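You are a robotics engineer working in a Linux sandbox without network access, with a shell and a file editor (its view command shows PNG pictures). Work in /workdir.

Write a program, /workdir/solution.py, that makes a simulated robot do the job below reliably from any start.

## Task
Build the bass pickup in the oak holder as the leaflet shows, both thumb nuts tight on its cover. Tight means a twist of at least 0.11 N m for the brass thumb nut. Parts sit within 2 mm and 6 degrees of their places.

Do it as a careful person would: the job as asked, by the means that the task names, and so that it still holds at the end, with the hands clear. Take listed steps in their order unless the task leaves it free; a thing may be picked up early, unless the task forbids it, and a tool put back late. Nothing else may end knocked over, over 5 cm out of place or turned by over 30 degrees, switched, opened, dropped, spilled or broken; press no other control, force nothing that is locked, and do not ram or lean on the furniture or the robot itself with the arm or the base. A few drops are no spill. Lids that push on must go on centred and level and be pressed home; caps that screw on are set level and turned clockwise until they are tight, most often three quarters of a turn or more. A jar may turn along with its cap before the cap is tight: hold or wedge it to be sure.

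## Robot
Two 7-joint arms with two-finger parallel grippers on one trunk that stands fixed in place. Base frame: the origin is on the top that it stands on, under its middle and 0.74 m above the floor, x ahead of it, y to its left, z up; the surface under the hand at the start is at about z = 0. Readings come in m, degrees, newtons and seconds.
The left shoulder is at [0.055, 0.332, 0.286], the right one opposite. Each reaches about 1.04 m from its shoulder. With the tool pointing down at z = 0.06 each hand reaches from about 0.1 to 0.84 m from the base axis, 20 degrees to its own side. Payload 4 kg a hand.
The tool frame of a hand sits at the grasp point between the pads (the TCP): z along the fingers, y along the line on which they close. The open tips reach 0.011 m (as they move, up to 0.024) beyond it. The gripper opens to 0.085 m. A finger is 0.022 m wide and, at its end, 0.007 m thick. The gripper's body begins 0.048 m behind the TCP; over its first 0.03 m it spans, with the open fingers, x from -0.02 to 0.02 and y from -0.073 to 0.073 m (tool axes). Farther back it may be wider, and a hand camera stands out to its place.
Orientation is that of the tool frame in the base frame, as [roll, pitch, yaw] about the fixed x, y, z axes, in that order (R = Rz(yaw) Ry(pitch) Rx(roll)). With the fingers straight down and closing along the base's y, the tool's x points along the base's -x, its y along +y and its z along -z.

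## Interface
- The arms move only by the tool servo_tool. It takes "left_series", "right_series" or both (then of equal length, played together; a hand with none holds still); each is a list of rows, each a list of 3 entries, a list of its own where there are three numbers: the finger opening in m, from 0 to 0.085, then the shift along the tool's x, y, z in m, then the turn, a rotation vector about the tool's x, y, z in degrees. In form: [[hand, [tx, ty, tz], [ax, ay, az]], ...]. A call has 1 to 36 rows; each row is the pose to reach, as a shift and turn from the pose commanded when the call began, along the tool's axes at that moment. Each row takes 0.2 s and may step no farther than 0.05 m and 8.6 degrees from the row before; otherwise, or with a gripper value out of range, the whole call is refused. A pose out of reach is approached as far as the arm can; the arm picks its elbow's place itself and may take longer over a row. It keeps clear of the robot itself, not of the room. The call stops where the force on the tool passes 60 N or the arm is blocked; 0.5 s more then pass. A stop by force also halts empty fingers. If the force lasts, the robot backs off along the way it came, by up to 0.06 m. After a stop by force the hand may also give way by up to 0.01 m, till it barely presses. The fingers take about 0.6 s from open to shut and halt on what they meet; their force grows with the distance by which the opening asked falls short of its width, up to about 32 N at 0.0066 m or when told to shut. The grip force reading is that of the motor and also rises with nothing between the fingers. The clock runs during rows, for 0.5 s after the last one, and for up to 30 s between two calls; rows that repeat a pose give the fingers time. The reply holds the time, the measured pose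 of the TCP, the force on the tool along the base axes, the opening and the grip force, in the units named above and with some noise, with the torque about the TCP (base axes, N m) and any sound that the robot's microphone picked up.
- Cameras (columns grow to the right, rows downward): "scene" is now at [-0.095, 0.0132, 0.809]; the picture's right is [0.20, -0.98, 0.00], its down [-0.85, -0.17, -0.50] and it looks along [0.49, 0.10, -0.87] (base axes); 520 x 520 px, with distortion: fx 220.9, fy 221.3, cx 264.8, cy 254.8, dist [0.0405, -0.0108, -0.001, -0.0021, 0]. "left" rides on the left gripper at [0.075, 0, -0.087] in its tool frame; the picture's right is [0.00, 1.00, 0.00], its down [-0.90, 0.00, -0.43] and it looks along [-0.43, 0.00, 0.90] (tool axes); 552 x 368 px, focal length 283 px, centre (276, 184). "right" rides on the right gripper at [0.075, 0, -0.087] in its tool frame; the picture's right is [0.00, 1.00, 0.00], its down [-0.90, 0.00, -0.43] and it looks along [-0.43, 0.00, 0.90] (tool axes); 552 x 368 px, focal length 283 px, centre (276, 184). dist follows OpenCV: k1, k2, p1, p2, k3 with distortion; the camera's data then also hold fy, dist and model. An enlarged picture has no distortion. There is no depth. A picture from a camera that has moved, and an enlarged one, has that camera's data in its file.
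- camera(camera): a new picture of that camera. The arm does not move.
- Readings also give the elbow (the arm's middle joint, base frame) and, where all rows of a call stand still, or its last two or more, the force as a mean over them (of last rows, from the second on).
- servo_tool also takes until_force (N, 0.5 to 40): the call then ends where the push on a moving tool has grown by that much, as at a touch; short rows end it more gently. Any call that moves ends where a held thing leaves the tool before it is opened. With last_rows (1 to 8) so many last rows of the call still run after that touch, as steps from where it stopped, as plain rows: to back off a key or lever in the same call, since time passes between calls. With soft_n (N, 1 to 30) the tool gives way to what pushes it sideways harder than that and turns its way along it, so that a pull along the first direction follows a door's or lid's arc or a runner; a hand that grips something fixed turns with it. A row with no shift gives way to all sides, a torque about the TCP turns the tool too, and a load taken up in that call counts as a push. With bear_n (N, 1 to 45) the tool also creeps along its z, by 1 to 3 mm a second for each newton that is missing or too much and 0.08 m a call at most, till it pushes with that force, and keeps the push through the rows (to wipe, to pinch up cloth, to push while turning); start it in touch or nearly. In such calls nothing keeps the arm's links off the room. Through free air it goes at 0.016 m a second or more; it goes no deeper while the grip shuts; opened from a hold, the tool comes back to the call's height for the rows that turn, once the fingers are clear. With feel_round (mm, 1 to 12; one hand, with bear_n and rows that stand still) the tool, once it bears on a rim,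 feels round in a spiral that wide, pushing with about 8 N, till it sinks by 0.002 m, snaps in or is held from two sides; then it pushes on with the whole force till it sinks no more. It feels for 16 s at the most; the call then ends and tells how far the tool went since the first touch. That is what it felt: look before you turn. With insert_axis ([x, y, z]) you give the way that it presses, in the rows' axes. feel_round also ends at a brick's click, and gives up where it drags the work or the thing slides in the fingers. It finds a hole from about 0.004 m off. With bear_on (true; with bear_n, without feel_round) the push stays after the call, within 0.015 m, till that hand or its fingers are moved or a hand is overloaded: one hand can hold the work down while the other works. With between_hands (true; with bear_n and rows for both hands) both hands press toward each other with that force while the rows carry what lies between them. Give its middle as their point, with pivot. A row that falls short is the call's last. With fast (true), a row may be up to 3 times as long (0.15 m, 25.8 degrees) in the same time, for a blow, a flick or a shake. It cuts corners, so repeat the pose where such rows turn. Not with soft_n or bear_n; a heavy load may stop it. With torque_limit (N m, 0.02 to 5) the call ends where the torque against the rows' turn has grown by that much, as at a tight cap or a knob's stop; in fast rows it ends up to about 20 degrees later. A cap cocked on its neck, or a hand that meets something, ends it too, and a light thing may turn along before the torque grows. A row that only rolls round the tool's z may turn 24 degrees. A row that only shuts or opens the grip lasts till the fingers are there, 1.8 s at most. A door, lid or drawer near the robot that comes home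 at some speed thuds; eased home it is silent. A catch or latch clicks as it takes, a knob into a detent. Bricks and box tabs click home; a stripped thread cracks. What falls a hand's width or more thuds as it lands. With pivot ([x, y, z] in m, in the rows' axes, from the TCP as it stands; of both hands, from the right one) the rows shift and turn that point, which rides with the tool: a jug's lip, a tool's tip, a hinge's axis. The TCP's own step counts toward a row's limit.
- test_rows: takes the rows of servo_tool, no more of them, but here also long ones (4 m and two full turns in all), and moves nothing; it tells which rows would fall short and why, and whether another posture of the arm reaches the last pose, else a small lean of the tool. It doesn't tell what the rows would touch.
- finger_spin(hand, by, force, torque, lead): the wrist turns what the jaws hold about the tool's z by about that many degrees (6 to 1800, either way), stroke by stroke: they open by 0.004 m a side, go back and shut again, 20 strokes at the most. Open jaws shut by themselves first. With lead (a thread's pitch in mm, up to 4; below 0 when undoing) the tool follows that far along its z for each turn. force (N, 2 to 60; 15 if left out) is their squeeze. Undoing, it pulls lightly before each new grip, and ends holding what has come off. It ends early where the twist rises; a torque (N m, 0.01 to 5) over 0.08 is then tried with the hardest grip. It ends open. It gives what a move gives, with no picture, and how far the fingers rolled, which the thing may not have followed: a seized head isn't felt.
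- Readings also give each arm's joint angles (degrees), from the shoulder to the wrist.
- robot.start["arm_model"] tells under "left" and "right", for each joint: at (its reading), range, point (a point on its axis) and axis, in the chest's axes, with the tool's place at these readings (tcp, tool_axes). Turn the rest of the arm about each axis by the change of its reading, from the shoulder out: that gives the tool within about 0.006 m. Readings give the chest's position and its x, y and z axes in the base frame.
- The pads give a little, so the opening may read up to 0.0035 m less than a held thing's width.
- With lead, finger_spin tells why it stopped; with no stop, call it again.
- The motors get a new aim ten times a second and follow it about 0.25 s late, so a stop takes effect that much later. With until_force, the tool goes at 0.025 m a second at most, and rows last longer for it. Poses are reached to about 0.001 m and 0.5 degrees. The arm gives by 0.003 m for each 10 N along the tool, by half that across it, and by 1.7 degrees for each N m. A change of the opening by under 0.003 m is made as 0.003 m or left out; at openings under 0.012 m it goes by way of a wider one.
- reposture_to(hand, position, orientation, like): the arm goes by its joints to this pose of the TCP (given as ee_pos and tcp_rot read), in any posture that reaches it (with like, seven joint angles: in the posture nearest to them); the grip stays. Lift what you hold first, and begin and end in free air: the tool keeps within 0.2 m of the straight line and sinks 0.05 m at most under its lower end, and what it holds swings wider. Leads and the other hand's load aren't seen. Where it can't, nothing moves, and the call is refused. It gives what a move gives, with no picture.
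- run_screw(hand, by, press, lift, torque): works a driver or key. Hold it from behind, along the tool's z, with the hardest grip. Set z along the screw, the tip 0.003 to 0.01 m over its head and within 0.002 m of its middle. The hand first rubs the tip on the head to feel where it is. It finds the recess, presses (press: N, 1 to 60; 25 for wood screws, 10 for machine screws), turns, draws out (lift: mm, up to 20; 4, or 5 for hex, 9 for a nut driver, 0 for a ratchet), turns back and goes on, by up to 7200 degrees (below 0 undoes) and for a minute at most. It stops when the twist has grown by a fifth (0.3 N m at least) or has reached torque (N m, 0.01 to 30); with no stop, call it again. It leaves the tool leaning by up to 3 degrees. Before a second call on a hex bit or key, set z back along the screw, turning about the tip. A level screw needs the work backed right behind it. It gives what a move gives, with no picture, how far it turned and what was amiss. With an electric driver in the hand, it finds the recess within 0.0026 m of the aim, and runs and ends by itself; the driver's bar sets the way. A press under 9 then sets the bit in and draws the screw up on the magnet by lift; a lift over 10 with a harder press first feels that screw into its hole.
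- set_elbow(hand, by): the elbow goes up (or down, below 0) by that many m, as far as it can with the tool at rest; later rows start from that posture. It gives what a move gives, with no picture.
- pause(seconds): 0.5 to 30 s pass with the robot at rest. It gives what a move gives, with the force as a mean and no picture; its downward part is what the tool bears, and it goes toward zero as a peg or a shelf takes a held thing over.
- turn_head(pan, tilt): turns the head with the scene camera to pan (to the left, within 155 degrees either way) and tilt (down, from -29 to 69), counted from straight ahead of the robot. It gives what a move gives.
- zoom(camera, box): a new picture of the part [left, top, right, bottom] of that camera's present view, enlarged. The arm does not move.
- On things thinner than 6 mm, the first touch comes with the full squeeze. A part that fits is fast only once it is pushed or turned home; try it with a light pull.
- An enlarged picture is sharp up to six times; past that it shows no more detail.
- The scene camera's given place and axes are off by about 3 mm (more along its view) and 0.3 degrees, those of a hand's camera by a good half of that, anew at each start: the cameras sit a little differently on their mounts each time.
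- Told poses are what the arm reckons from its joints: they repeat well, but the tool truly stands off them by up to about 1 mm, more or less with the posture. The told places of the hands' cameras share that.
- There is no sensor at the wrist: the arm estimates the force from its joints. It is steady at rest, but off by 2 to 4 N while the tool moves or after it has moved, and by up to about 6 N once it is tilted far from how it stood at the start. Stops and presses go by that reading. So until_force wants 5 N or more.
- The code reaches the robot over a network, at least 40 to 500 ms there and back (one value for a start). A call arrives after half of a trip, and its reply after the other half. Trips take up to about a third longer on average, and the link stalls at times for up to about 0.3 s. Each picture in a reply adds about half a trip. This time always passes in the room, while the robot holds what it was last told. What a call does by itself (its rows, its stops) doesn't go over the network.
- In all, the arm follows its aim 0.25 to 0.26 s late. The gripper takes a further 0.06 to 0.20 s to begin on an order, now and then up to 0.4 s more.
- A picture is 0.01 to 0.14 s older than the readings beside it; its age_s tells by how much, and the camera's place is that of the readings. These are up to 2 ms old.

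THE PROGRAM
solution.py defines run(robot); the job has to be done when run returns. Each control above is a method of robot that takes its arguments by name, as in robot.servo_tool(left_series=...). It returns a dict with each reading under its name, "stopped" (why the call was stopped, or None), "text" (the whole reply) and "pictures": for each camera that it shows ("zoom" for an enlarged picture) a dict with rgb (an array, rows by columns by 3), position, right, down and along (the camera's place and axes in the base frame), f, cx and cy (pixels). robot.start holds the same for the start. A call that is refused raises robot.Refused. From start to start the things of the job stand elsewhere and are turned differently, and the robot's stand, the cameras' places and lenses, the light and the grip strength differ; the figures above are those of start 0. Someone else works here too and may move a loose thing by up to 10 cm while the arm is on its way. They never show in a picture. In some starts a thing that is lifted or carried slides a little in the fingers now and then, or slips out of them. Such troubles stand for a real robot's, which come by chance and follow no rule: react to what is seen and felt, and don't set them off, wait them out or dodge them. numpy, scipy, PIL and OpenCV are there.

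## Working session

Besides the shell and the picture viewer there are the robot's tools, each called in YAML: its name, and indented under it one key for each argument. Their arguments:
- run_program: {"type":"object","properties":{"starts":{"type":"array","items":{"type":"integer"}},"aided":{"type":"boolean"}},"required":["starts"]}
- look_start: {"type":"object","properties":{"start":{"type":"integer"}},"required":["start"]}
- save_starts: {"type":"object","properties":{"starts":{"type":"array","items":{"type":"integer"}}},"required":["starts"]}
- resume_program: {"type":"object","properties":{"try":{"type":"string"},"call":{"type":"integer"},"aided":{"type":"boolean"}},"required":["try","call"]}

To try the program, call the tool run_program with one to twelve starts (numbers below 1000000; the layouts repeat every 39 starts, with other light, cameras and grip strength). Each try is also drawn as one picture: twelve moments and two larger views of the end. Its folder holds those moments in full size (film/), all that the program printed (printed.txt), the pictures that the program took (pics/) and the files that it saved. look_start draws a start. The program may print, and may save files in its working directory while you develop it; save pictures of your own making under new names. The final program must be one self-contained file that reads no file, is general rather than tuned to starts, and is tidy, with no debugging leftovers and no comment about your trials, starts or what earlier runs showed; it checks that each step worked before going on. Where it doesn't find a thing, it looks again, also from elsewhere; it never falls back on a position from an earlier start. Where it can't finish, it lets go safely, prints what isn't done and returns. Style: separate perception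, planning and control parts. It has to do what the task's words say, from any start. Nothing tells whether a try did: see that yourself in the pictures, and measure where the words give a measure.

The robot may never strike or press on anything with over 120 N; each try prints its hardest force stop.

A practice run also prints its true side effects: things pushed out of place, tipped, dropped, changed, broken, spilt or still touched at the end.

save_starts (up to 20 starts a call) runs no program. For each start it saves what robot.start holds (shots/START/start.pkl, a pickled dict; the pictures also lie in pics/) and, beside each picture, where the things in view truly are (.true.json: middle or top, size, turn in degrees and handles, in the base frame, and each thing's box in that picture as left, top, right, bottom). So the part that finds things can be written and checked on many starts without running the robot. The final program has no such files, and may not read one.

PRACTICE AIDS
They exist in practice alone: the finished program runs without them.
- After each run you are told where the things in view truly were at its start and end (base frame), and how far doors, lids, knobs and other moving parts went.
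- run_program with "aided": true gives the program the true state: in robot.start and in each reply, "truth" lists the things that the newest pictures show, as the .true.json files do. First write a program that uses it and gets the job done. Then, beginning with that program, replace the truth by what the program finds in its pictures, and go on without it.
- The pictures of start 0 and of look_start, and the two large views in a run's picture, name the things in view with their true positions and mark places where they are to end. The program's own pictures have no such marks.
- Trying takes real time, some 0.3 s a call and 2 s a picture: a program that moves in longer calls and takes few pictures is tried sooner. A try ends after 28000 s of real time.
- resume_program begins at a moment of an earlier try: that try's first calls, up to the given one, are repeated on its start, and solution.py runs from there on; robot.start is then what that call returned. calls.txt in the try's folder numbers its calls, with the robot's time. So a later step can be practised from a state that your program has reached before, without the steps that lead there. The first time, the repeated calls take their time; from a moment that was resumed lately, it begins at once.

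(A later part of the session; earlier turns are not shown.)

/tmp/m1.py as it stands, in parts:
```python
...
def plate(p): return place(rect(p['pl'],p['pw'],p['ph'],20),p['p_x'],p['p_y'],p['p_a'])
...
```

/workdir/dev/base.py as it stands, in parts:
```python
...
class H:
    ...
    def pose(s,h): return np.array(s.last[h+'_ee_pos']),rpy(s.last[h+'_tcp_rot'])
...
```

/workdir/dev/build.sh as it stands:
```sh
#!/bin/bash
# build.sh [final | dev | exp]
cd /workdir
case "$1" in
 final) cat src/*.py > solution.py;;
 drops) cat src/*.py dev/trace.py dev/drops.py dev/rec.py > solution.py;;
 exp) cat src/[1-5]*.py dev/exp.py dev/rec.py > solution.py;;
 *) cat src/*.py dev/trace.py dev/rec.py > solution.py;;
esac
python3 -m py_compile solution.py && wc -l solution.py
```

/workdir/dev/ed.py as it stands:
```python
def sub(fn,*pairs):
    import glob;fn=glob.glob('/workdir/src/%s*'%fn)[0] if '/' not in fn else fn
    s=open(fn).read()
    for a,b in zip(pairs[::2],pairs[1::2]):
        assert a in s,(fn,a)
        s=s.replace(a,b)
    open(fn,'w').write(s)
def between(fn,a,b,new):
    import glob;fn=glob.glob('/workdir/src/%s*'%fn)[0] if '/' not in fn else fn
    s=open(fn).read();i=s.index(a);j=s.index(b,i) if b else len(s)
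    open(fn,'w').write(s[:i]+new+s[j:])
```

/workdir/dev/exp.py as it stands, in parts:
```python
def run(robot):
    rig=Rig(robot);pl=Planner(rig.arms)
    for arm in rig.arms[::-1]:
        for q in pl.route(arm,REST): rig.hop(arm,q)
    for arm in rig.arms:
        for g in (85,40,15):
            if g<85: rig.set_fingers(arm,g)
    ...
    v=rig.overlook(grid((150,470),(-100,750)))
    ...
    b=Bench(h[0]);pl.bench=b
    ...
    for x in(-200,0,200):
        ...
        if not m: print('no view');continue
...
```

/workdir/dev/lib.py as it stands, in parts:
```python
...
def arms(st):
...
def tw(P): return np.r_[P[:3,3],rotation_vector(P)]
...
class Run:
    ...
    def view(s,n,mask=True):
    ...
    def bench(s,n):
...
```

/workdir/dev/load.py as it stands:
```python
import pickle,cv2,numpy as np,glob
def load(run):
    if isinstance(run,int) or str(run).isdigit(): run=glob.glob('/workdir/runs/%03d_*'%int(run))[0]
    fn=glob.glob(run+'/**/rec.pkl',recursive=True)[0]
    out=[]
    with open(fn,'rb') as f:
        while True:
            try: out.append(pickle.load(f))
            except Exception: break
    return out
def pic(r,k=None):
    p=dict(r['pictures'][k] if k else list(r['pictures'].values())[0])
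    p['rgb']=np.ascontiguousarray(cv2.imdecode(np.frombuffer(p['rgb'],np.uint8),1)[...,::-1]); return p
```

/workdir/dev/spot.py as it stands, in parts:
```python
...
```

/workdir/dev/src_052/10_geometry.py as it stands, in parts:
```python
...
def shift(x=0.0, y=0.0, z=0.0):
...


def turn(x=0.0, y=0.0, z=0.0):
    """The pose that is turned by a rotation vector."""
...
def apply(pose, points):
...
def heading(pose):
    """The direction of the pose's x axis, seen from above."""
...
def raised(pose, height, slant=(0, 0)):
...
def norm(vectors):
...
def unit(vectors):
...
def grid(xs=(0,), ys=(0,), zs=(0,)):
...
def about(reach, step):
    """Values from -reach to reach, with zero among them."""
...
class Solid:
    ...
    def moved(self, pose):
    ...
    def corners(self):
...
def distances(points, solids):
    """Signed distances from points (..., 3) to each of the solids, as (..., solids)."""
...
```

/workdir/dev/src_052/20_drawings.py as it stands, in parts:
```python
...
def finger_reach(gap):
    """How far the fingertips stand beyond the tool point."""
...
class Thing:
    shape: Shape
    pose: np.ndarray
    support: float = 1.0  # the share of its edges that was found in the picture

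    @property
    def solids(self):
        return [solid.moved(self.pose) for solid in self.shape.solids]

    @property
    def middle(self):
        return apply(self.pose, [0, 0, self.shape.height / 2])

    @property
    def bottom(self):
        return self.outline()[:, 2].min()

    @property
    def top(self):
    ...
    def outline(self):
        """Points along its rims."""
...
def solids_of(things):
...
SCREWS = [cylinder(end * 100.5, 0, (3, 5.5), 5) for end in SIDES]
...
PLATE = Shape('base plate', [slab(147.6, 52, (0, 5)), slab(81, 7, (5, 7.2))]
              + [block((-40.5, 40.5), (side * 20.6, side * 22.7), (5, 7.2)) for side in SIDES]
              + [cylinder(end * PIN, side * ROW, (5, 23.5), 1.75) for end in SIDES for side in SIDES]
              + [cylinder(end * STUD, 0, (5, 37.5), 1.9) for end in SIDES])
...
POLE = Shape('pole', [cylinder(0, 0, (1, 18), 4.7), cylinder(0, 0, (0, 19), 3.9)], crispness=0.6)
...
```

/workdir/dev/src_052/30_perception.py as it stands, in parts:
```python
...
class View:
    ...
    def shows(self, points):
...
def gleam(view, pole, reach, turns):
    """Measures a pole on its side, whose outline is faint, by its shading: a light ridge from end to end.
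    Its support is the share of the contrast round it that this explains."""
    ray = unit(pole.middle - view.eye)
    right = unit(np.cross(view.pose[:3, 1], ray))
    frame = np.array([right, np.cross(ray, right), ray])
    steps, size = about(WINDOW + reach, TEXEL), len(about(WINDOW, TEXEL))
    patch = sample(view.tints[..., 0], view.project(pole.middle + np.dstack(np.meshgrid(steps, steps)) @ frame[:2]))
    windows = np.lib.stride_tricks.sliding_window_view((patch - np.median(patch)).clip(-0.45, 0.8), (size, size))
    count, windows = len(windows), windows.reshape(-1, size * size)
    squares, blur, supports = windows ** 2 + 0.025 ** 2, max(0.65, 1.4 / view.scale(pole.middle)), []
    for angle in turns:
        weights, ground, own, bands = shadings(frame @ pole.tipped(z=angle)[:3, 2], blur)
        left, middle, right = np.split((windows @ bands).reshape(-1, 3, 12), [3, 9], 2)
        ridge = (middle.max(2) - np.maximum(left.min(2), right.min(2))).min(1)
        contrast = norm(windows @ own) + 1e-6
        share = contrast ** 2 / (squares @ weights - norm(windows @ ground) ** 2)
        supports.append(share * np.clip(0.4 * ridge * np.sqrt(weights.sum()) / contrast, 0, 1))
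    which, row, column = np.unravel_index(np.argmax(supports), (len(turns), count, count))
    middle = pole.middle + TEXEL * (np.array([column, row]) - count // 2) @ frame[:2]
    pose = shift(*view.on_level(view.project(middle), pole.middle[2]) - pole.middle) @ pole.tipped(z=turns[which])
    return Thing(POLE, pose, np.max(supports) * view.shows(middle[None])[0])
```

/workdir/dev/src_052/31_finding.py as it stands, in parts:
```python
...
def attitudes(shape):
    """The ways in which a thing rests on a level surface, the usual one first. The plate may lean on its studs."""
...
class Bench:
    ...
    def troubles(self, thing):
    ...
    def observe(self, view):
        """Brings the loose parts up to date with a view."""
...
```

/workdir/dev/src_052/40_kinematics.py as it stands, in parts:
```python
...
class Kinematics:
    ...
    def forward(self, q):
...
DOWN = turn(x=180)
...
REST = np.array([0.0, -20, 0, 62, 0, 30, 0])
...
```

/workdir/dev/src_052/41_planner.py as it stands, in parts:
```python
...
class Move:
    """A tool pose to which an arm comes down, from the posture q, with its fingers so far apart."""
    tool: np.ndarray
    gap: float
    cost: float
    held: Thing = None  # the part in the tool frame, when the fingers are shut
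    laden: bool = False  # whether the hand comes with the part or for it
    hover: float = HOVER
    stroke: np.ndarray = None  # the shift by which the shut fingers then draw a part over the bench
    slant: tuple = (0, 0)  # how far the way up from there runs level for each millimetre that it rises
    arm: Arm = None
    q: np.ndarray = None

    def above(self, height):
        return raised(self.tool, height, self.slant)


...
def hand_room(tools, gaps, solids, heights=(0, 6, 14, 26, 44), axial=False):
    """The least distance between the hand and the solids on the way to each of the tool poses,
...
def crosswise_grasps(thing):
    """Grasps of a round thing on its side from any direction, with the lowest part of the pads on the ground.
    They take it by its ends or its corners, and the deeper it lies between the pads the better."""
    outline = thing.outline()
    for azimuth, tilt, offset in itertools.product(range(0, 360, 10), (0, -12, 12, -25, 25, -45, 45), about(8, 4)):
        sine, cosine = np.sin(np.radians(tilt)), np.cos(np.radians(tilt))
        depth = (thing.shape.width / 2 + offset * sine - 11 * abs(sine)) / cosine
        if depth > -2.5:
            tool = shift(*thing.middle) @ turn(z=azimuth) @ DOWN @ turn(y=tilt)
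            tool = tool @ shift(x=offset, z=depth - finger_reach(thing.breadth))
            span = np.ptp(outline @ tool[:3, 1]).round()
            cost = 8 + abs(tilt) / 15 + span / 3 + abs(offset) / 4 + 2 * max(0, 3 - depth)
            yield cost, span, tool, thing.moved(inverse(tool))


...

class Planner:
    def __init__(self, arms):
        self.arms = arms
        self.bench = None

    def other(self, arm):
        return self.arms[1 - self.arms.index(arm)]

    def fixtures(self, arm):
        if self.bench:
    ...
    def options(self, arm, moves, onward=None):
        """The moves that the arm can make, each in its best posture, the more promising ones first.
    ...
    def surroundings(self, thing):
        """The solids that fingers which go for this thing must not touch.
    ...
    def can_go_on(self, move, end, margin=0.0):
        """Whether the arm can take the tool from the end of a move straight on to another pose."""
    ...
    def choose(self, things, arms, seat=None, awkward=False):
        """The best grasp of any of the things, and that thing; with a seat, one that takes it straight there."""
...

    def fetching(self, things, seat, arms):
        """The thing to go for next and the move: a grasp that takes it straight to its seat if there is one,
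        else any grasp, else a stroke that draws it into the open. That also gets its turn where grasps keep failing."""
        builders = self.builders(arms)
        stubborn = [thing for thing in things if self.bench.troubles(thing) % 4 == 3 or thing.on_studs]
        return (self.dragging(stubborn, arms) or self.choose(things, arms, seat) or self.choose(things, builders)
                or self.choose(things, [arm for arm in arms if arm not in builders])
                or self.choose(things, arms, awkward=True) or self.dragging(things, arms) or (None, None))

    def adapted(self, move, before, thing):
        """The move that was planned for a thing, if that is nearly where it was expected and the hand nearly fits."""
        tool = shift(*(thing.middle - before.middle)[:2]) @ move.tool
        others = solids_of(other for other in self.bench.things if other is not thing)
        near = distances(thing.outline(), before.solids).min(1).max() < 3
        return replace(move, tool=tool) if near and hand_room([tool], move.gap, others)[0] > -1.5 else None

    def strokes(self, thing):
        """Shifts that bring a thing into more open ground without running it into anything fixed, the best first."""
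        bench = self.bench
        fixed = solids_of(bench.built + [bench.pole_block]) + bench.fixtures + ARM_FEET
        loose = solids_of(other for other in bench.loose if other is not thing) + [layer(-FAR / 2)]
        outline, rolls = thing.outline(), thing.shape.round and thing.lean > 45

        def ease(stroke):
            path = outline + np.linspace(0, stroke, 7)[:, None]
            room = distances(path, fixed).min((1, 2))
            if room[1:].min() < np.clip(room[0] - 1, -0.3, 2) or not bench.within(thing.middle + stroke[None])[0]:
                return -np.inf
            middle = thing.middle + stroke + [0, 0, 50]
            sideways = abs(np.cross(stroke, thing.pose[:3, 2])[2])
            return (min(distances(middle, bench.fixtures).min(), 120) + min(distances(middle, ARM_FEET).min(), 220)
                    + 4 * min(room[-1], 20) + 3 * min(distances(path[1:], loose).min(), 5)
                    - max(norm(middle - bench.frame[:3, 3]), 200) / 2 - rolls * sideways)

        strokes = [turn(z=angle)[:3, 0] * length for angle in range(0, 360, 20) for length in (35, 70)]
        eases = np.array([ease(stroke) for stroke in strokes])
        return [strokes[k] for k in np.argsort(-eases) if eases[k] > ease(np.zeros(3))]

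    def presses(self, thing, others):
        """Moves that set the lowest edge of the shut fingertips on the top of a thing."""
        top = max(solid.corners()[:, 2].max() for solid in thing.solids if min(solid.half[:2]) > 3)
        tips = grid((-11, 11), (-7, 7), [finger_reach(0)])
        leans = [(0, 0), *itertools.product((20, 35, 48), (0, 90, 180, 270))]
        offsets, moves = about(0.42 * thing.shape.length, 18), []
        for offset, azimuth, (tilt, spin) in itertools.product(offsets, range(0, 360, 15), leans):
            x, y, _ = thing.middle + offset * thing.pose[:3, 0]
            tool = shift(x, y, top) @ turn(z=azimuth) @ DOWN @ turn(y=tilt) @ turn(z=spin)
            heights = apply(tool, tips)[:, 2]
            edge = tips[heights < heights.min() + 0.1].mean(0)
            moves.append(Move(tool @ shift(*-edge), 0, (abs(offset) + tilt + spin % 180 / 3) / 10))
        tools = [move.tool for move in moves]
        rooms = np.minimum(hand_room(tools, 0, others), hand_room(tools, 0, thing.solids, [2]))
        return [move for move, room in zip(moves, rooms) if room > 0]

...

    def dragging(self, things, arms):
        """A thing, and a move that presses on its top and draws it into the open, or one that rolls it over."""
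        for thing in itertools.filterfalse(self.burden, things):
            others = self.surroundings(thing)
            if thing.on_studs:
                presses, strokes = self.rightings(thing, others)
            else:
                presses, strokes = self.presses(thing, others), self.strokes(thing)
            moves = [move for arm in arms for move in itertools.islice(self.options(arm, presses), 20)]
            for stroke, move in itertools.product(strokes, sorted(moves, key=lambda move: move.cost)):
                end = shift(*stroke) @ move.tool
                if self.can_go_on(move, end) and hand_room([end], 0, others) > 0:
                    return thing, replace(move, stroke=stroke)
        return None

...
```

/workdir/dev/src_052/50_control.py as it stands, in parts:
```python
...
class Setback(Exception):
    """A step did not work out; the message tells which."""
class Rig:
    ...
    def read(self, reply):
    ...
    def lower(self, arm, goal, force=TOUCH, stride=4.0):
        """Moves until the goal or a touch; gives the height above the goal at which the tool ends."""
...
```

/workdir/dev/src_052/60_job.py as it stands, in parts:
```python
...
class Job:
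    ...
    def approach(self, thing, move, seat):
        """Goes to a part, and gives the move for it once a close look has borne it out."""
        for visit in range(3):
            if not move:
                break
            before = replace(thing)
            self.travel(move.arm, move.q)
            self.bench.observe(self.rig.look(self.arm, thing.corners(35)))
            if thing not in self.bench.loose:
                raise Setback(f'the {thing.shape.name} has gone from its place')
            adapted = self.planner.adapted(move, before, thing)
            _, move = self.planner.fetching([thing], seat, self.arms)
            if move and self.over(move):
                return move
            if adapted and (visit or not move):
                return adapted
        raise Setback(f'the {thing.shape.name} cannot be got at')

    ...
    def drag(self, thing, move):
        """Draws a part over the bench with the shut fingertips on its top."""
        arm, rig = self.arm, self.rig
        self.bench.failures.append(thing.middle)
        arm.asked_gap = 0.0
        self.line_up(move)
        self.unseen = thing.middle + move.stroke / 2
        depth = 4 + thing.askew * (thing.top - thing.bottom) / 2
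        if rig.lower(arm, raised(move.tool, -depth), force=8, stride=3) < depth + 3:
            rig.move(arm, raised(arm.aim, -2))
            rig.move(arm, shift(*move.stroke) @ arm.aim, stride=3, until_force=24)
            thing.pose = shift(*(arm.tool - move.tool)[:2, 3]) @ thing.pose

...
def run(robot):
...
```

```bash
cd /workdir && export OMP_NUM_THREADS=1 OPENBLAS_NUM_THREADS=1 && cat > /tmp/e.py <<'EOF'
exec(open('/workdir/dev/ed.py').read())
sub('41',"""    stroke: np.ndarray = None  # the shift by which the shut fingers then draw a part over the bench
""","""    stroke: np.ndarray = None  # the shift by which the shut fingers then draw or push a part over the bench
    sink: float = 0.0  # how much lower they may have to go first, to bear on it
""")
sub('41',"""class Planner:
""","""def fingertip_poses(azimuths):
    \"\"\"Poses of the hand, upright or leaning, with the lowest edge of its shut fingertips at the origin; and costs.\"\"\"
    tips = grid((-11, 11), (-7, 7), [finger_reach(0)])
    leans = [(0, 0), *itertools.product((20, 35, 48), (0, 90, 180, 270))]
    for azimuth, (tilt, spin) in itertools.product(azimuths, leans):
        tool = turn(z=azimuth) @ DOWN @ turn(y=tilt) @ turn(z=spin)
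        heights = apply(tool, tips)[:, 2]
        yield tool @ shift(*-tips[heights < heights.min() + 0.1].mean(0)), (tilt + spin % 180 / 3) / 10


def presses(thing, others):
    \"\"\"Moves that set the shut fingertips on the top of a thing.\"\"\"
    top = max(solid.corners()[:, 2].max() for solid in thing.solids if min(solid.half[:2]) > 3)
    sink = 4 + thing.askew * (thing.top - thing.bottom) / 2
    ways = itertools.product(about(0.42 * thing.shape.length, 18), fingertip_poses(range(0, 360, 15)))
    moves = [Move(shift(*(thing.middle + offset * thing.pose[:3, 0])[:2], top) @ tool, 0, cost + abs(offset) / 10,
                  sink=sink) for offset, (tool, cost) in ways]
    tools = [move.tool for move in moves]
    rooms = np.minimum(hand_room(tools, 0, others), hand_room(tools, 0, thing.solids, [2]))
    return [move for move, room in zip(moves, rooms) if room > 0]


def rightings(plate, others):
    \"\"\"Moves that bring the shut fingers beside the raised edge of a plate on its studs, and strokes to roll it.\"\"\"
    outward = unit(plate.pose[:3, 2] * [1, 1, 0])
    edge = apply(plate.pose, [0, np.sign(plate.pose[2, 1]) * PLATE.width / 2, 0])
    tips = [edge + 22 * outward + offset * plate.pose[:3, 0] for offset in about(24, 24)]
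    tools = [shift(*tip) @ turn(z=azimuth) @ DOWN @ shift(z=-finger_reach(0))
             for tip in tips for azimuth in range(0, 360, 30)]
    rooms = hand_room([raised(tool, -26) for tool in tools], 0, others + plate.solids)
    sink = 4 + (plate.top - plate.bottom) / 2
    return [Move(tool, 0, 0, sink=sink) for tool, room in zip(tools, rooms) if room > 0], [[0, 0, 28] - 75 * outward]


def sweeps(thing, stroke, others):
    \"\"\"Moves that bring the shut fingers down behind a small thing, to push it ahead of them by a stroke.
    The deeper they would cut through it if it stayed, the surer they are to take it along.\"\"\"
    frame = shift(*thing.middle[:2]) @ turn(z=np.degrees(np.arctan2(stroke[1], stroke[0])))
    starts, way = grid([-26], about(18, 6), (1.5, 4.5, 7)), stroke + 10 * unit(stroke)
    tools, costs = map(np.array, zip(*((frame @ shift(*start) @ tool, cost + abs(start[1]) / 6)
                                       for tool, cost in fingertip_poses(range(0, 360, 90)) for start in starts)))
    cuts = -np.min([hand_room(shift(*step * unit(way)) @ tools, 0, thing.solids, [0]) for step in (20, 26, 32)], 0)
    able = (cuts > 2) & (hand_room(tools, 0, thing.solids, (0, 6, 14)) > 3)
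    for step in np.linspace(0, way, 9):
        if able.any():
            able[able] = hand_room(shift(*step) @ tools[able], 0, others, [0] if step.any() else (0, 14, 44)) > 1
    return [Move(tools[k], 0, costs[k] - cuts[k], stroke=way) for k in np.flatnonzero(able)]


class Planner:
""")
between('41',"    def presses(self, thing, others):","    def dragging(self","""    def sweeping(self, things, arms):
        \"\"\"A small thing, and a move that pushes it into the open. Its place need be known only roughly for that.\"\"\"
        for thing in (thing for thing in things if thing.shape.round and thing.bottom < 7):
            others = self.surroundings(thing)
            for stroke, arm in itertools.product(self.strokes(thing), arms):
                for move in itertools.islice(self.options(arm, sweeps(thing, stroke, others)), 8):
                    if self.can_go_on(move, shift(*move.stroke) @ move.tool):
                        return thing, move
        return None

""")
sub('41',"""            if thing.on_studs:
                presses, strokes = self.rightings(thing, others)
            else:
                presses, strokes = self.presses(thing, others), self.strokes(thing)
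            moves = [move for arm in arms for move in itertools.islice(self.options(arm, presses), 20)]
""","""            moves, strokes = rightings(thing, others) if thing.on_studs else (presses(thing, others), self.strokes(thing))
            moves = [move for arm in arms for move in itertools.islice(self.options(arm, moves), 20)]
""")
EOF
cat dev/ed.py; python3 /tmp/e.py; grep -n "def dragging" -B3 -A14 src/41_planner.py; grep -n "presses\|rightings\|dragging\|drag" dev/trace.py dev/rec.py dev/*.py | cut -c1-140 | sort -u | head
```

```text
def sub(fn,*pairs):
    import glob;fn=glob.glob('/workdir/src/%s*'%fn)[0] if '/' not in fn else fn
    s=open(fn).read()
    for a,b in zip(pairs[::2],pairs[1::2]):
        assert a in s,(fn,a)
        s=s.replace(a,b)
    open(fn,'w').write(s)
def between(fn,a,b,new):
    import glob;fn=glob.glob('/workdir/src/%s*'%fn)[0] if '/' not in fn else fn
    s=open(fn).read();i=s.index(a);j=s.index(b,i) if b else len(s)
    open(fn,'w').write(s[:i]+new+s[j:])
409-                        return thing, move
410-        return None
411-
412:    def dragging(self, things, arms):
413-        """A thing, and a move that presses on its top and draws it into the open, or one that rolls it over."""
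414-        for thing in itertools.filterfalse(self.burden, things):
415-            others = self.surroundings(thing)
416-            moves, strokes = rightings(thing, others) if thing.on_studs else (presses(thing, others), self.strokes(thing))
417-            moves = [move for arm in arms for move in itertools.islice(self.options(arm, moves), 20)]
418-            for stroke, move in itertools.product(strokes, sorted(moves, key=lambda move: move.cost)):
419-                end = shift(*stroke) @ move.tool
420-                if self.can_go_on(move, end) and hand_room([end], 0, others) > 0:
421-                    return thing, replace(move, stroke=stroke)
422-        return None
423-
424-    def burden(self, thing):
425-        """The loose things that rest on this one."""
426-        return [other for other in self.bench.loose if other is not thing and other.bottom > thing.bottom + 2.5
dev/kin.py:26:    def drag(s,thing,move):
dev/kin.py:27:        s.note('drag',thing.shape.name,thing.middle.round(),move.stroke.round(),move.arm.name,'tilt %.0f c%.1f'%(np.degrees(np
dev/kin.py:66:    print(k,int(h[1]),'cpu %.0f move %.0f sb %d downs %d'%(time.process_time()-t0,J.rig.travel,len(J.sb),len(J.downs)),getattr
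dev/lie.py:11:    if m.stroke is not None: return s+'drag'
dev/moved.py:19:    return '%s %s at %s rel %s %s | holder %d block %d fix %d foot %d'%(shape.name[-4:],'h%d'%(heading(t.pose)%180) if lie e
dev/reachmap.py:10:    return 'd' if P.dragging([t],AR) else 'X'
dev/trace.py:42:_wrap(Job, 'drag'); _wrap(Job, 'look_at'); _wrap(Job, 'bring')
```

```bash
cd /workdir && export OMP_NUM_THREADS=1 OPENBLAS_NUM_THREADS=1 && cat > /tmp/e.py <<'EOF'
exec(open('/workdir/dev/ed.py').read())
sub('41',"""            moves, strokes = rightings(thing, others) if thing.on_studs else (presses(thing, others), self.strokes(thing))
""","""            if thing.on_studs:
                moves, strokes = rightings(thing, others)
            else:
                moves, strokes = presses(thing, others), self.strokes(thing)
""")
between('41',"    def fetching(self","    def adapted(self",'''    def fetching(self, things, seat, arms):
        """The thing to go for next and the move: a grasp that takes it straight to its seat if there is one,
        else any grasp, else a stroke that brings it into the open. Where tries fail, the ways take turns."""
        def after(*counts):
            return [thing for thing in things if self.bench.troubles(thing) % 4 in counts]

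        builders = self.builders(arms)
        return (self.sweeping(after(2), arms)
                or self.dragging([thing for thing in things if thing.on_studs] or after(3), arms)
                or self.choose(things, arms, seat) or self.choose(things, builders)
                or self.choose(things, [arm for arm in arms if arm not in builders])
                or self.sweeping(after(0), arms) or self.choose(things, arms, awkward=True)
                or self.dragging(things, arms) or (None, None))

''')
sub('60',"""            if thing not in self.bench.loose:
                raise Setback(f'the {thing.shape.name} has gone from its place')
""","""            if thing not in self.bench.loose:
                if move.sweeps and self.bench.troubles(thing):  # it is hard to make out where it lies
                    return move
                raise Setback(f'the {thing.shape.name} has gone from its place')
""",'''"""Draws a part over the bench with the shut fingertips on its top."""''','''"""Moves a part over the bench with the shut fingertips on its top or behind it."""''',
"""        depth = 4 + thing.askew * (thing.top - thing.bottom) / 2
        if rig.lower(arm, raised(move.tool, -depth), force=8, stride=3) < depth + 3:
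            rig.move(arm, raised(arm.aim, -2))
""","""        if rig.lower(arm, raised(move.tool, -move.sink), force=8, stride=3) < move.sink + 3:
            if not move.sweeps:
                rig.move(arm, raised(arm.aim, -2))
""")
sub('41',"""    def above(self, height):
""","""    @property
    def sweeps(self):
        return self.stroke is not None and not self.sink

    def above(self, height):
""")
EOF
python3 /tmp/e.py; dev/build.sh dev; cat > /tmp/t.py <<'EOF'
exec(open('/workdir/dev/lib.py').read())
import multiprocessing as mp
R=Run('052_136');B=R.bench(347);A=arms(R.calls[0][2]);P=Planner([A['right'],A['left']]);P.bench=B
for a in A.values(): a.q=REST.copy();a.tool=a.kinematics.forward(REST)
rest=[t for t in B.loose if t.shape is not POLE]
def one(a):
    x,y,z,lie=a;t=Thing(POLE,shift(x,y,z)@turn(z=lie)@attitudes(POLE)[1] if lie>=0 else shift(x,y));B.loose=rest+[t];t0=time.process_time()
    r=P.sweeping([t],[A['right'],A['left']])
    if not r: return '%s %.0fs - %d'%(a,time.process_time()-t0,len(P.strokes(t)))
    m=r[1];return '%s %.0fs %s yaw %.0f tilt %.0f c%.1f tip %s stroke %s'%(a,time.process_time()-t0,m.arm.name,heading(m.tool),np.degrees(np.arccos(-m.tool[2,2])),m.cost,apply(m.tool,[0,0,24.1]).round(1),m.stroke.round())
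for r in mp.Pool(2).map(one,[(265,235,0,6),(275,228.5,5.5,120),(268.3,232.6,0,-1),(264.8,229.1,0,-1),(266.3,228.5,0,123),(259.6,226.9,0,93),(259.8,222.6,0,87),(259,226.8,0,-1),(245,126,0,-1),(241.5,126,0,90),(241.5,126,0,-1),(300,100+320,0,30)],1): print(r)
EOF
python3 /tmp/t.py
```

```text
2476 solution.py
(265, 235, 0, 6) 0s right yaw -50 tilt 0 c-2.5 tip [237.4 227.5   1.5] stroke [61. 51.  0.]
(275, 228.5, 5.5, 120) 0s right yaw 0 tilt 0 c-1.1 tip [249.  240.5   7. ] stroke [80.  0.  0.]
(268.3, 232.6, 0, -1) 0s right yaw 20 tilt 0 c-4.0 tip [239.8 235.    4.5] stroke [75. 27.  0.]
(264.8, 229.1, 0, -1) 1s right yaw -0 tilt 0 c-3.2 tip [290.8 241.1   7. ] stroke [-45.   0.   0.]
(266.3, 228.5, 0, 123) 1s - 6
(259.6, 226.9, 0, 93) 1s - 3
(259.8, 222.6, 0, 87) 1s - 6
(259, 226.8, 0, -1) 1s right yaw 90 tilt 20 c0.0 tip [285.  243.1  10.8] stroke [-45.   0.   0.]
(245, 126, 0, -1) 3s - 12
(241.5, 126, 0, 90) 2s - 12
(241.5, 126, 0, -1) 4s - 17
(300, 420, 0, 30) 0s right yaw 120 tilt 35 c1.6 tip [282.5 450.3   7.8] stroke [ 40. -69.   0.]
```

```bash
cd /workdir && export OMP_NUM_THREADS=1 OPENBLAS_NUM_THREADS=1 && cat > /tmp/e.py <<'EOF'
exec(open('/workdir/dev/ed.py').read())
between('41',"def sweeps(thing","class Planner:",'''def sweeps(thing, stroke, others):
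    """Moves that bring the shut fingers down behind a small thing, to push it ahead of them by a stroke.
    The deeper they would cut through it if it stayed, the surer they are to take it along."""
    frame = shift(*thing.middle[:2]) @ turn(z=np.degrees(np.arctan2(stroke[1], stroke[0])))
    starts, way = grid([-24], about(16, 4), (1.5, 4.5, 7)), stroke + 10 * unit(stroke)
    tools, costs = map(np.array, zip(*((frame @ shift(*start) @ tool, cost + abs(start[1]) / 4)
                                       for tool, cost in fingertip_poses(range(0, 360, 90)) for start in starts)))
    cuts = -np.min([hand_room(shift(*step * unit(way)) @ tools, 0, thing.solids, [0]) for step in (17, 21, 27)], 0)
    able = (cuts > 2) & (hand_room(tools, 0, thing.solids, (0, 6, 14)) > 2)
    for step in np.linspace(0, way, 12):
        if able.any():
            able[able] = hand_room(shift(*step) @ tools[able], 0, others, [0] if step.any() else (0, 14, 44)) > 0.5
    return [Move(tools[k], 0, costs[k] - cuts[k], stroke=way) for k in np.flatnonzero(able)]


''')
between('41',"    def sweeping(self","    def dragging(self",'''    def sweeping(self, things, arms):
        """A small thing, and a move that pushes it into the open. Its place need be known only roughly for that."""
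        for thing in (thing for thing in things if thing.shape.round and thing.bottom < 7):
            others = self.surroundings(thing)
            moves = [replace(move, cost=move.cost + rank / 5) for rank, stroke in enumerate(self.strokes(thing)[:20])
                     for move in sweeps(thing, stroke, others)]
            options = [move for arm in arms for move in itertools.islice(self.options(arm, moves), 12)]
            for move in sorted(options, key=lambda move: move.cost):
                if self.can_go_on(move, shift(*move.stroke) @ move.tool):
                    return thing, move
        return None

''')
sub('41',"""    def strokes(self, thing):
        \"\"\"Shifts that bring a thing into more open ground without running it into anything fixed, the best first.\"\"\"
""","""    def strokes(self, thing, rolls=False):
        \"\"\"Shifts that bring a thing into more open ground without running it into anything fixed, the best first.
        One that rolls from under the fingers is best drawn lengthwise.\"\"\"
""","""        outline, rolls = thing.outline(), thing.shape.round and thing.lean > 45
""","""        outline = thing.outline()
""","np.linspace(0, stroke, 7)","np.linspace(0, stroke, 12)",
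"[turn(z=angle)[:3, 0] * length for angle in range(0, 360, 20) for length in (35, 70)]",
"[(bench.axes @ turn(z=angle))[:3, 0] * length for angle in range(0, 360, 18) for length in (35, 70)]",
"presses(thing, others), self.strokes(thing)","presses(thing, others), self.strokes(thing, thing.shape.round and thing.lean > 45)")
EOF
python3 /tmp/e.py; dev/build.sh dev; awk 'length>120' src/*.py; python3 /tmp/t.py
```

```text
2479 solution.py
(265, 235, 0, 6) 2s right yaw 108 tilt 20 c-1.0 tip [284.6 252.2   8.3] stroke [-76. -25.   0.]
(275, 228.5, 5.5, 120) 1s right yaw 90 tilt 20 c-1.9 tip [251.  242.8  10.8] stroke [80. -0.  0.]
(268.3, 232.6, 0, -1) 4s right yaw 108 tilt 0 c-4.5 tip [243.  232.8   7. ] stroke [76. 25.  0.]
(264.8, 229.1, 0, -1) 2s right yaw 108 tilt 20 c-2.6 tip [284.4 246.3  10.8] stroke [-76. -25.   0.]
(266.3, 228.5, 0, 123) 1s right yaw 90 tilt 20 c1.9 tip [290.3 242.8  10.8] stroke [-80.   0.   0.]
(259.6, 226.9, 0, 93) 1s - 7
(259.8, 222.6, 0, 87) 1s - 6
(259, 226.8, 0, -1) 2s right yaw 108 tilt 20 c-2.2 tip [278.6 244.   10.8] stroke [-76. -25.   0.]
(245, 126, 0, -1) 1s - 8
(241.5, 126, 0, 90) 3s right yaw -0 tilt 0 c4.3 tip [229.5 150.    4.5] stroke [ -0. -80.   0.]
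(241.5, 126, 0, -1) 4s right yaw 90 tilt 0 c0.6 tip [229.5 150.    4.5] stroke [ -0. -80.   0.]
(300, 420, 0, 30) 2s right yaw -72 tilt 35 c-1.0 tip [289.8 451.4   7.8] stroke [ 25. -76.   0.]
```

```bash
cd /workdir && export OMP_NUM_THREADS=1 OPENBLAS_NUM_THREADS=1 && cat > /tmp/e.py <<'EOF'
exec(open('/workdir/dev/ed.py').read())
sub('41',"        outline = thing.outline()\n\n        def ease","        outline = thing.outline() + [0, 0, 1.5]\n\n        def ease",
"cost + abs(start[1]) / 4)","cost + norm(start[1:] / [4, 2]))")
EOF
python3 /tmp/e.py; dev/build.sh dev; awk 'length>120' src/*.py; python3 /tmp/t.py; python3 dev/resume.py 052_136 273 "near pole 4" 24
```

```text
2479 solution.py
(265, 235, 0, 6) 2s right yaw 108 tilt 0 c-0.2 tip [284.1 253.8   1.5] stroke [-76. -25.   0.]
(275, 228.5, 5.5, 120) 1s right yaw -0 tilt 0 c0.6 tip [251.  244.5   4.5] stroke [80. -0.  0.]
(268.3, 232.6, 0, -1) 5s right yaw 18 tilt 0 c-2.6 tip [241.8 236.6   1.5] stroke [76. 25.  0.]
(264.8, 229.1, 0, -1) 2s right yaw 18 tilt 0 c0.0 tip [283.9 247.9   7. ] stroke [-76. -25.   0.]
(266.3, 228.5, 0, 123) 1s right yaw -0 tilt 0 c3.9 tip [290.3 240.5   7. ] stroke [-80.   0.   0.]
(259.6, 226.9, 0, 93) 1s - 7
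(259.8, 222.6, 0, 87) 1s - 6
(259, 226.8, 0, -1) 2s right yaw 18 tilt 0 c0.2 tip [278.1 245.6   7. ] stroke [-43. -14.   0.]
(245, 126, 0, -1) 3s - 18
(241.5, 126, 0, 90) 3s right yaw -0 tilt 0 c4.5 tip [229.5 150.    1.5] stroke [ -0. -80.   0.]
(241.5, 126, 0, -1) 3s - 18
(300, 420, 0, 30) 2s right yaw -126 tilt 20 c0.3 tip [284.3 439.2   5.3] stroke [ 65. -47.   0.]
2479 solution.py
state at 273 near pole 4
```

```bash
cd /workdir && export OMP_NUM_THREADS=1 OPENBLAS_NUM_THREADS=1 && cat > /tmp/t2.py <<'EOF'
exec(open('/workdir/dev/lib.py').read())
R=Run('052_136');B=R.bench(347);print(tw(B.frame))
t=Thing(POLE,shift(268.3,232.6));o=t.outline()+[0,0,1.5];print(np.unique(o[:,2].round(1)),len(o))
print(distances(o+np.linspace(0,[66.6,21.6,0],12)[:,None],solids_of(B.built)).min((1,2)))
print([tw(R.bench(n).frame).round(1) for n in (200,273,300,362,428)])
EOF
python3 /tmp/t2.py
```

```text
[283.6 126.4   2.5   0.1   0.   90. ]
[ 1.5  2.5 19.5 20.5] 56
[ 0.1  0.1  0.1  0.   0.   1.8  7.4 13.5 19.8 26.1 32.4 36.4]
[array([285.2, 125.6,   1.2,   0.2,   0. ,  90.2]), array([284.3, 125.6,   1.5,  -0. ,   0. ,  89.8]), array([284.7, 125.3,   1.5,   0.1,   0.1,  90.1]), array([283.6, 126.4,   2.5,   0.1,   0. ,  90. ]), array([284.9, 126.5,   1.5,   0.1,   0. ,  89.9])]
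```

resume_program:
  try: "052_start136"
  call: 273

```text
start 136: the program ran to its end; ended at 712 s after 47 calls; force stops 0; side effects: none; picture: runs/053_start136/film.png
truly, at the start (base frame, m): pickup base plate middle [0.164, -0.17, 0.019], turned -151.0 degrees; bar magnet middle [0.416, 0.016, 0.003], turned -93.0 degrees; wound coil middle [0.388, 0.175, 0.007], turned 153.0 degrees; bar magnet middle [0.364, -0.111, 0.003], turned 121.0 degrees; wound coil middle [0.431, 0.392, 0.007], turned -35.0 degrees; steel pole middle [0.353, 0.413, 0.01], turned 157.0 degrees; steel pole middle [0.383, 0.113, 0.01], turned 29.0 degrees; steel pole middle [0.265, 0.234, 0.006], turned 87.0 degrees; steel pole middle [0.313, -0.001, 0.01], turned 6.0 degrees; steel pole middle [0.353, 0.088, 0.01], turned -31.0 degrees; steel pole middle [0.366, -0.017, 0.01], turned -146.0 degrees; pickup cover middle [0.289, -0.093, 0.012], turned -90.0 degrees; pickup leaflet middle [0.561, 0.11, 0.133], turned -93.0 degrees; pole block middle [0.209, 0.342, 0.006], turned -90.0 degrees; burnt valve middle [0.246, -0.301, 0.063], turned -105.0 degrees; output valve middle [0.192, -0.301, 0.063], turned -62.0 degrees
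truly, at the end (base frame, m): pickup base plate middle [0.284, 0.126, 0.035], turned -90.0 degrees; bar magnet middle [0.297, 0.126, 0.024], turned -90.0 degrees; wound coil middle [0.297, 0.126, 0.035], turned 90.0 degrees; bar magnet middle [0.273, 0.126, 0.024], turned 90.0 degrees; wound coil middle [0.273, 0.126, 0.035], turned -90.0 degrees; steel pole middle [0.273, 0.126, 0.037], turned 110.0 degrees; steel pole middle [0.272, 0.108, 0.037], turned -170.0 degrees; steel pole middle [0.297, 0.144, 0.037], turned 34.0 degrees; steel pole middle [0.297, 0.108, 0.037], turned 12.0 degrees; steel pole middle [0.273, 0.144, 0.037], turned -12.0 degrees; steel pole middle [0.297, 0.126, 0.037], turned 10.0 degrees; steel pole middle [0.297, 0.09, 0.037], turned -102.0 degrees; steel pole middle [0.297, 0.162, 0.037], turned -146.0 degrees; pickup cover middle [0.289, -0.093, 0.012], turned -90.0 degrees
undone ['near pole 5', 'cover', 'right thumb nut'] []
real time 54 cpu 18
```

```bash
cd /workdir && export OMP_NUM_THREADS=1 OPENBLAS_NUM_THREADS=1 && grep "fetching\|observe.*pole\|lower\|SETB" runs/053_start136/log.txt | head -14 | sed 's/, /,/g' | cut -c1-190; cat > /tmp/e.py <<'EOF'
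exec(open('/workdir/dev/ed.py').read())
sub('41',"        outline = thing.outline() + [0, 0, 1.5]\n","        outline = np.vstack([thing.outline() + [0, 0, rise] for rise in (0, 2.5)])  # a low step stops it too\n")
EOF
python3 /tmp/e.py; python3 dev/resume.py 052_136 347 "near pole 5" 30
```

```text
   0   3.1 fetching [pole@[265.8,235.3,4.6] h9 up0.00 s0.87,Move(right [239.4,230.9,25.6] tilt0 yaw126 gap0 c-1.3 stroke [65. 47.])]
   5   6.6 fetching [pole@[265.5,232.9,4.6] h0 up0.00 s0.58,Move(right [284.6,251.8,25.6] tilt0 yaw108 gap0 c-1.5 stroke [-76. -25.])]
   7   9.7 fetching [pole@[263.2,226.9,4.6] h-3 up0.00 s0.47,Move(right [282.3,245.7,31.1] tilt0 yaw108 gap0 c2.5 stroke [-76. -25.])]
   9   9.7 lower 0.1 err [0.5 0.2] z 31.2
  14  10.9 observe gone ['pole@[186.3,202.8,4.6] h-3 up0.00 s0.47'] new ['pole@[218.9,221.8,4.6] h6 up0.00 s0.80']
  14  10.9 fetching [pole@[218.9,221.8,4.6] h6 up0.00 s0.80,Move(right [232.6,223.2,26.5] tilt-38 yaw6 gap25 c6.6)]
  16  14.1 fetching [pole@[218.7,221.4,4.6] h6 up0.00 s0.73,Move(right [232.4,222.9,26.5] tilt-38 yaw6 gap25 c5.5)]
  18  14.1 lower 0.1 err [ 0.1 -0.5] z 26.6
  24  14.7 lower 2.4 err [ 0.7 -0.4] z 24.3
  27  14.9 fetching [pole@[185.4,166.7,9.5] h0 up1.00 s1.00,Move(right [185.4,166.7,33.2] tilt0 yaw-30 gap25 c1.6)]
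  30  17.0 fetching [pole@[184.9,167.6,9.5] h-0 up1.00 s0.80,Move(right [184.9,167.6,33.2] tilt0 yaw-30 gap25 c0.5)]
  32  17.0 lower -0.0 err [ 0.4 -0.1] z 33.2
  38  17.4 lower 0.4 err [-0.4  0.7] z 80.6
  41  17.7 lower 0.5 err [0.2 0.6] z 66.2
2479 solution.py
state at 343 near pole 5
```

resume_program:
  try: "052_start136"
  call: 343

```text
start 136: the program ran to its end; ended at 1345 s after 248 calls; force stops 0; side effects: none; picture: runs/054_start136/film.png
truly, at the start (base frame, m): pickup base plate middle [0.164, -0.17, 0.019], turned -151.0 degrees; bar magnet middle [0.416, 0.016, 0.003], turned -93.0 degrees; wound coil middle [0.388, 0.175, 0.007], turned 153.0 degrees; bar magnet middle [0.364, -0.111, 0.003], turned 121.0 degrees; wound coil middle [0.431, 0.392, 0.007], turned -35.0 degrees; steel pole middle [0.353, 0.413, 0.01], turned 157.0 degrees; steel pole middle [0.383, 0.113, 0.01], turned 29.0 degrees; steel pole middle [0.265, 0.234, 0.006], turned 87.0 degrees; steel pole middle [0.313, -0.001, 0.01], turned 6.0 degrees; steel pole middle [0.353, 0.088, 0.01], turned -31.0 degrees; steel pole middle [0.366, -0.017, 0.01], turned -146.0 degrees; pickup cover middle [0.289, -0.093, 0.012], turned -90.0 degrees; pickup leaflet middle [0.561, 0.11, 0.133], turned -93.0 degrees; pole block middle [0.209, 0.342, 0.006], turned -90.0 degrees; burnt valve middle [0.246, -0.301, 0.063], turned -105.0 degrees; output valve middle [0.192, -0.301, 0.063], turned -62.0 degrees
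truly, at the end (base frame, m): pickup base plate middle [0.285, 0.126, 0.035], turned -90.0 degrees; wound coil middle [0.297, 0.126, 0.035], turned 90.0 degrees; bar magnet middle [0.273, 0.126, 0.024], turned 90.0 degrees; wound coil middle [0.273, 0.126, 0.035], turned -90.0 degrees; steel pole middle [0.273, 0.144, 0.037], turned 147.0 degrees; steel pole middle [0.273, 0.126, 0.037], turned 110.0 degrees; steel pole middle [0.273, 0.108, 0.037], turned -170.0 degrees; steel pole middle [0.297, 0.144, 0.037], turned 34.0 degrees; steel pole middle [0.297, 0.108, 0.037], turned 12.0 degrees; steel pole middle [0.273, 0.162, 0.037], turned 109.0 degrees; steel pole middle [0.297, 0.126, 0.037], turned 10.0 degrees; steel pole middle [0.297, 0.09, 0.037], turned -102.0 degrees; steel pole middle [0.273, 0.09, 0.037], turned 60.0 degrees; steel pole middle [0.297, 0.162, 0.037], turned -146.0 degrees; pickup cover middle [0.289, -0.093, 0.012], turned -90.0 degrees; brass thumb nut middle [0.127, 0.081, 0.006], turned -157.0 degrees
undone ['near pole 5', 'cover', 'right thumb nut'] ['15 the pole has gone from its place', '29 no pole is to be found', '51 no pole is to be found', '66 no pole is to be found', '83 no pole is to be found']
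real time 346 cpu 164
```

```bash
cd /workdir && export OMP_NUM_THREADS=1 OPENBLAS_NUM_THREADS=1 && grep "fetching\|observe.*pole\|lower\|SETB" runs/054_start136/log.txt | head -36 | sed 's/, /,/g' | cut -c1-170; python3 dev/spot.py 054_136 275 228 8
```

```text
   4   3.2 observe gone [] new ['pole@[278.0,228.6,10.2] h-59 up-0.00 s0.70']
   4   4.5 fetching [pole@[278.0,228.6,10.2] h-59 up-0.00 s0.70,Move(right [254.0,244.6,28.6] tilt0 yaw-180 gap0 c-0.1 stroke [80.  0.])]
   6   6.8 fetching [pole@[274.2,227.4,10.2] h111 up0.00 s0.57,Move(right [250.2,239.4,31.1] tilt0 yaw-180 gap0 c0.1 stroke [80.  0.])]
   8   6.8 lower -0.1 err [0.3 0.3] z 31.0
  13   8.5 observe gone ['pole@[354.5,227.3,10.2] h111 up0.00 s0.57'] new ['pole@[286.9,233.1,10.2] h-87 up-0.00 s0.53']
  13   9.4 fetching [pole@[286.9,233.1,10.2] h-87 up-0.00 s0.53,Move(right [262.9,249.1,25.6] tilt0 yaw-180 gap0 c-3.7 stroke [80.  0.])]
  15  11.5 observe gone ['pole@[286.9,233.1,10.2] h-87 up-0.00 s0.53'] new []
  15  11.5 !! SETBACK near pole 5 the pole has gone from its place
  29  21.4 !! SETBACK near pole 5 no pole is to be found
  51  34.7 !! SETBACK near pole 5 no pole is to be found
  66  48.1 !! SETBACK near pole 5 no pole is to be found
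  83  60.7 !! SETBACK near pole 5 no pole is to be found
 106  73.2 !! SETBACK near pole 5 no pole is to be found
 125  84.3 !! SETBACK near pole 5 no pole is to be found
 143  95.6 !! SETBACK near pole 5 no pole is to be found
 163 113.5 !! SETBACK near pole 5 no pole is to be found
 178 130.8 !! SETBACK near pole 5 no pole is to be found
 197 147.9 !! SETBACK near pole 5 no pole is to be found
 204 154.9 observe gone [] new ['pole@[277.8,226.5,8.9] h30 up0.00 s0.69']
 204 156.1 fetching [pole@[277.8,226.5,8.9] h30 up0.00 s0.69,Move(right [303.8,228.7,33.4] tilt20 yaw72 gap0 c5.2 stroke [-76.  25.])]
 206 157.7 observe gone ['pole@[277.8,226.5,8.9] h30 up0.00 s0.69'] new []
 208 157.7 lower -0.1 err [-0.1  0.4] z 33.3
 213 159.1 observe gone [] new ['pole@[254.7,274.9,4.6] h30 up0.00 s0.58']
 213 159.3 fetching [pole@[254.7,274.9,4.6] h30 up0.00 s0.58,Move(left [268.6,282.9,24.2] tilt52 yaw-150 gap14 c10.7)]
 219 160.9 fetching [pole@[256.0,275.0,4.6] h30 up0.00 s0.50,Move(left [269.9,283.0,24.2] tilt52 yaw-150 gap18 c6.0)]
 221 160.9 lower 0.0 err [0.4 0.6] z 24.2
 226 161.4 lower 4.4 err [-0.6 -0.2] z 28.6
 229 161.6 fetching [pole@[344.1,267.0,9.5] h-60 up1.00 s1.00,Move(left [344.1,267.0,33.2] tilt0 yaw-45 gap25 c5.8)]
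 231 163.3 fetching [pole@[344.7,266.9,9.5] h0 up1.00 s0.89,Move(left [344.7,266.9,33.2] tilt0 yaw-45 gap25 c4.7)]
 233 163.3 lower 0.1 err [-0.4 -0.2] z 33.3
 239 163.7 lower -0.1 err [-1.  -0.1] z 80.1
 242 164.0 lower 7.3 err [-0.3 -0.2] z 74.1
 243 164.0 lower 0.3 err [-0.3  0.1] z 67.1
43
```

View /workdir/pics/s0.png

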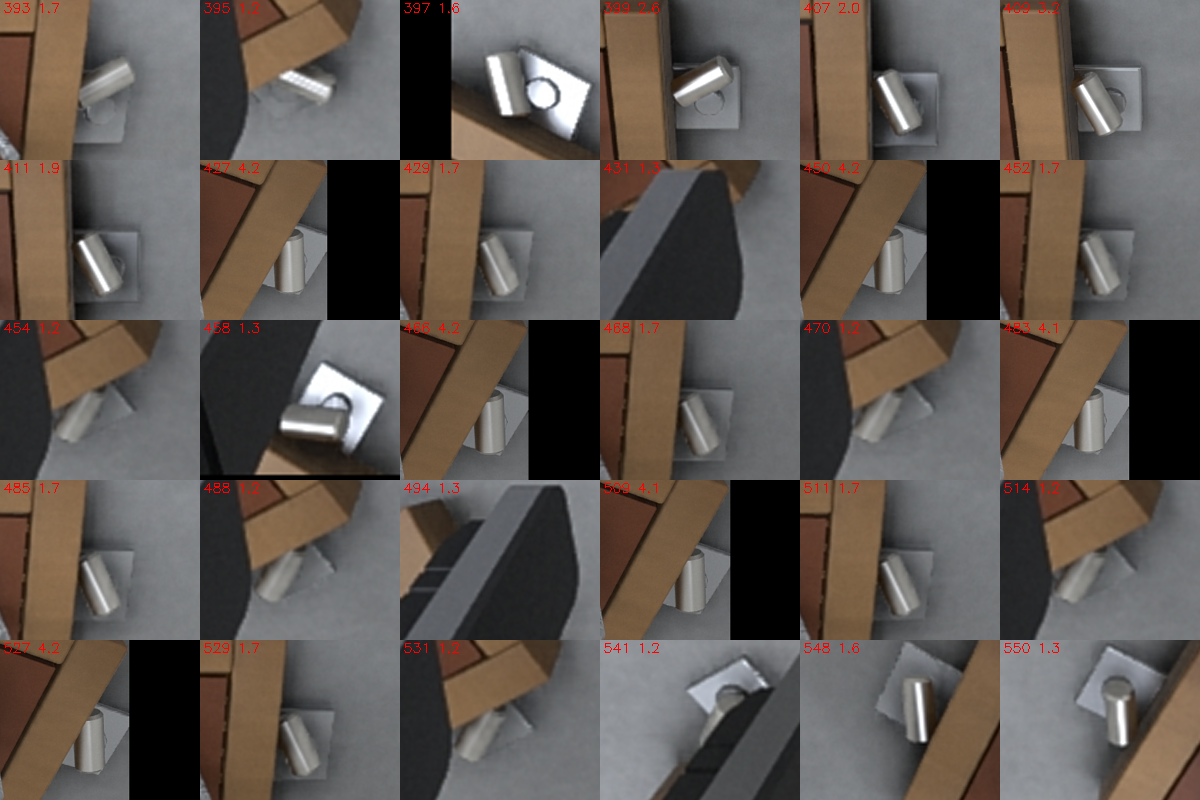

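```bash
cd /workdir && export OMP_NUM_THREADS=1 OPENBLAS_NUM_THREADS=1 && cat > /tmp/e.py <<'EOF'
exec(open('/workdir/dev/ed.py').read())
sub('30',"""    return Thing(POLE, pose, np.max(supports) * view.shows(middle[None])[0])
""","""    return Thing(POLE, pose, np.max(supports) * view.shows(apply(pose, grid(zs=(2.5, 9.5, 16.5)))).any())
""")
sub('60',"if move.sweeps and self.bench.troubles(thing):  # it is hard to make out where it lies","if move.sweeps:  # it may just be hard to make out, and a sweep that finds nothing does no harm")
EOF
python3 /tmp/e.py; cat > dev/phantoms.py <<'EOF'
# phantoms.py run... : replays observe on the pictures that were observed, and lists the small parts that are new in each
exec(open('/workdir/dev/lib.py').read())
import multiprocessing as mp,re
def one(name):
    R=Run(name);out=[];log=open('runs/%s/log.txt'%name.replace('_','_start')).read()
    ns=sorted({int(m) for m in re.findall(r'^ *(\d+) +[\d.]+ observe',log,re.M)});k=0
    for n in ns:
        if n not in R.calls or R.calls[n][0]!='zoom' or n<=R.states[0][0]: continue
        B=R.bench(n);v=R.view(n);sc=np.array([s.moved(B.frame).pose[:3,3] for s in SCREWS])
        if not v.shows(sc).any() and not ALL: continue
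        k+=1;b4=list(B.loose);B.observe(v)
        out+=['%d:%s%s l%.0f s%.2f%s'%(n,t.shape.name[-4:],t.middle.round().astype(int).tolist(),t.lean,t.support,'*'*int(norm(sc-t.middle).min()<25)) for t in B.loose if t not in b4 and t.shape.round]
    return name,k,out
ALL=bool(__import__('os').environ.get('ALL'))
res=mp.Pool(2).map(one,sys.argv[2:],1);pickle.dump(res,open(sys.argv[1],'wb'))
print(sum(r[1] for r in res),'views',sum(len(r[2]) for r in res),'new',sum('*' in s for r in res for s in r[2]),'near screws')
EOF
RUNS=$(ls runs | grep -E "^05[02]_" | sed 's/_start/_/' | grep -v 052_136); time python3 dev/phantoms.py /tmp/new.pkl $RUNS
```

```text
253 views 50 new 1 near screws
real	3m16.218s
user	6m20.429s
sys	0m6.995s
```

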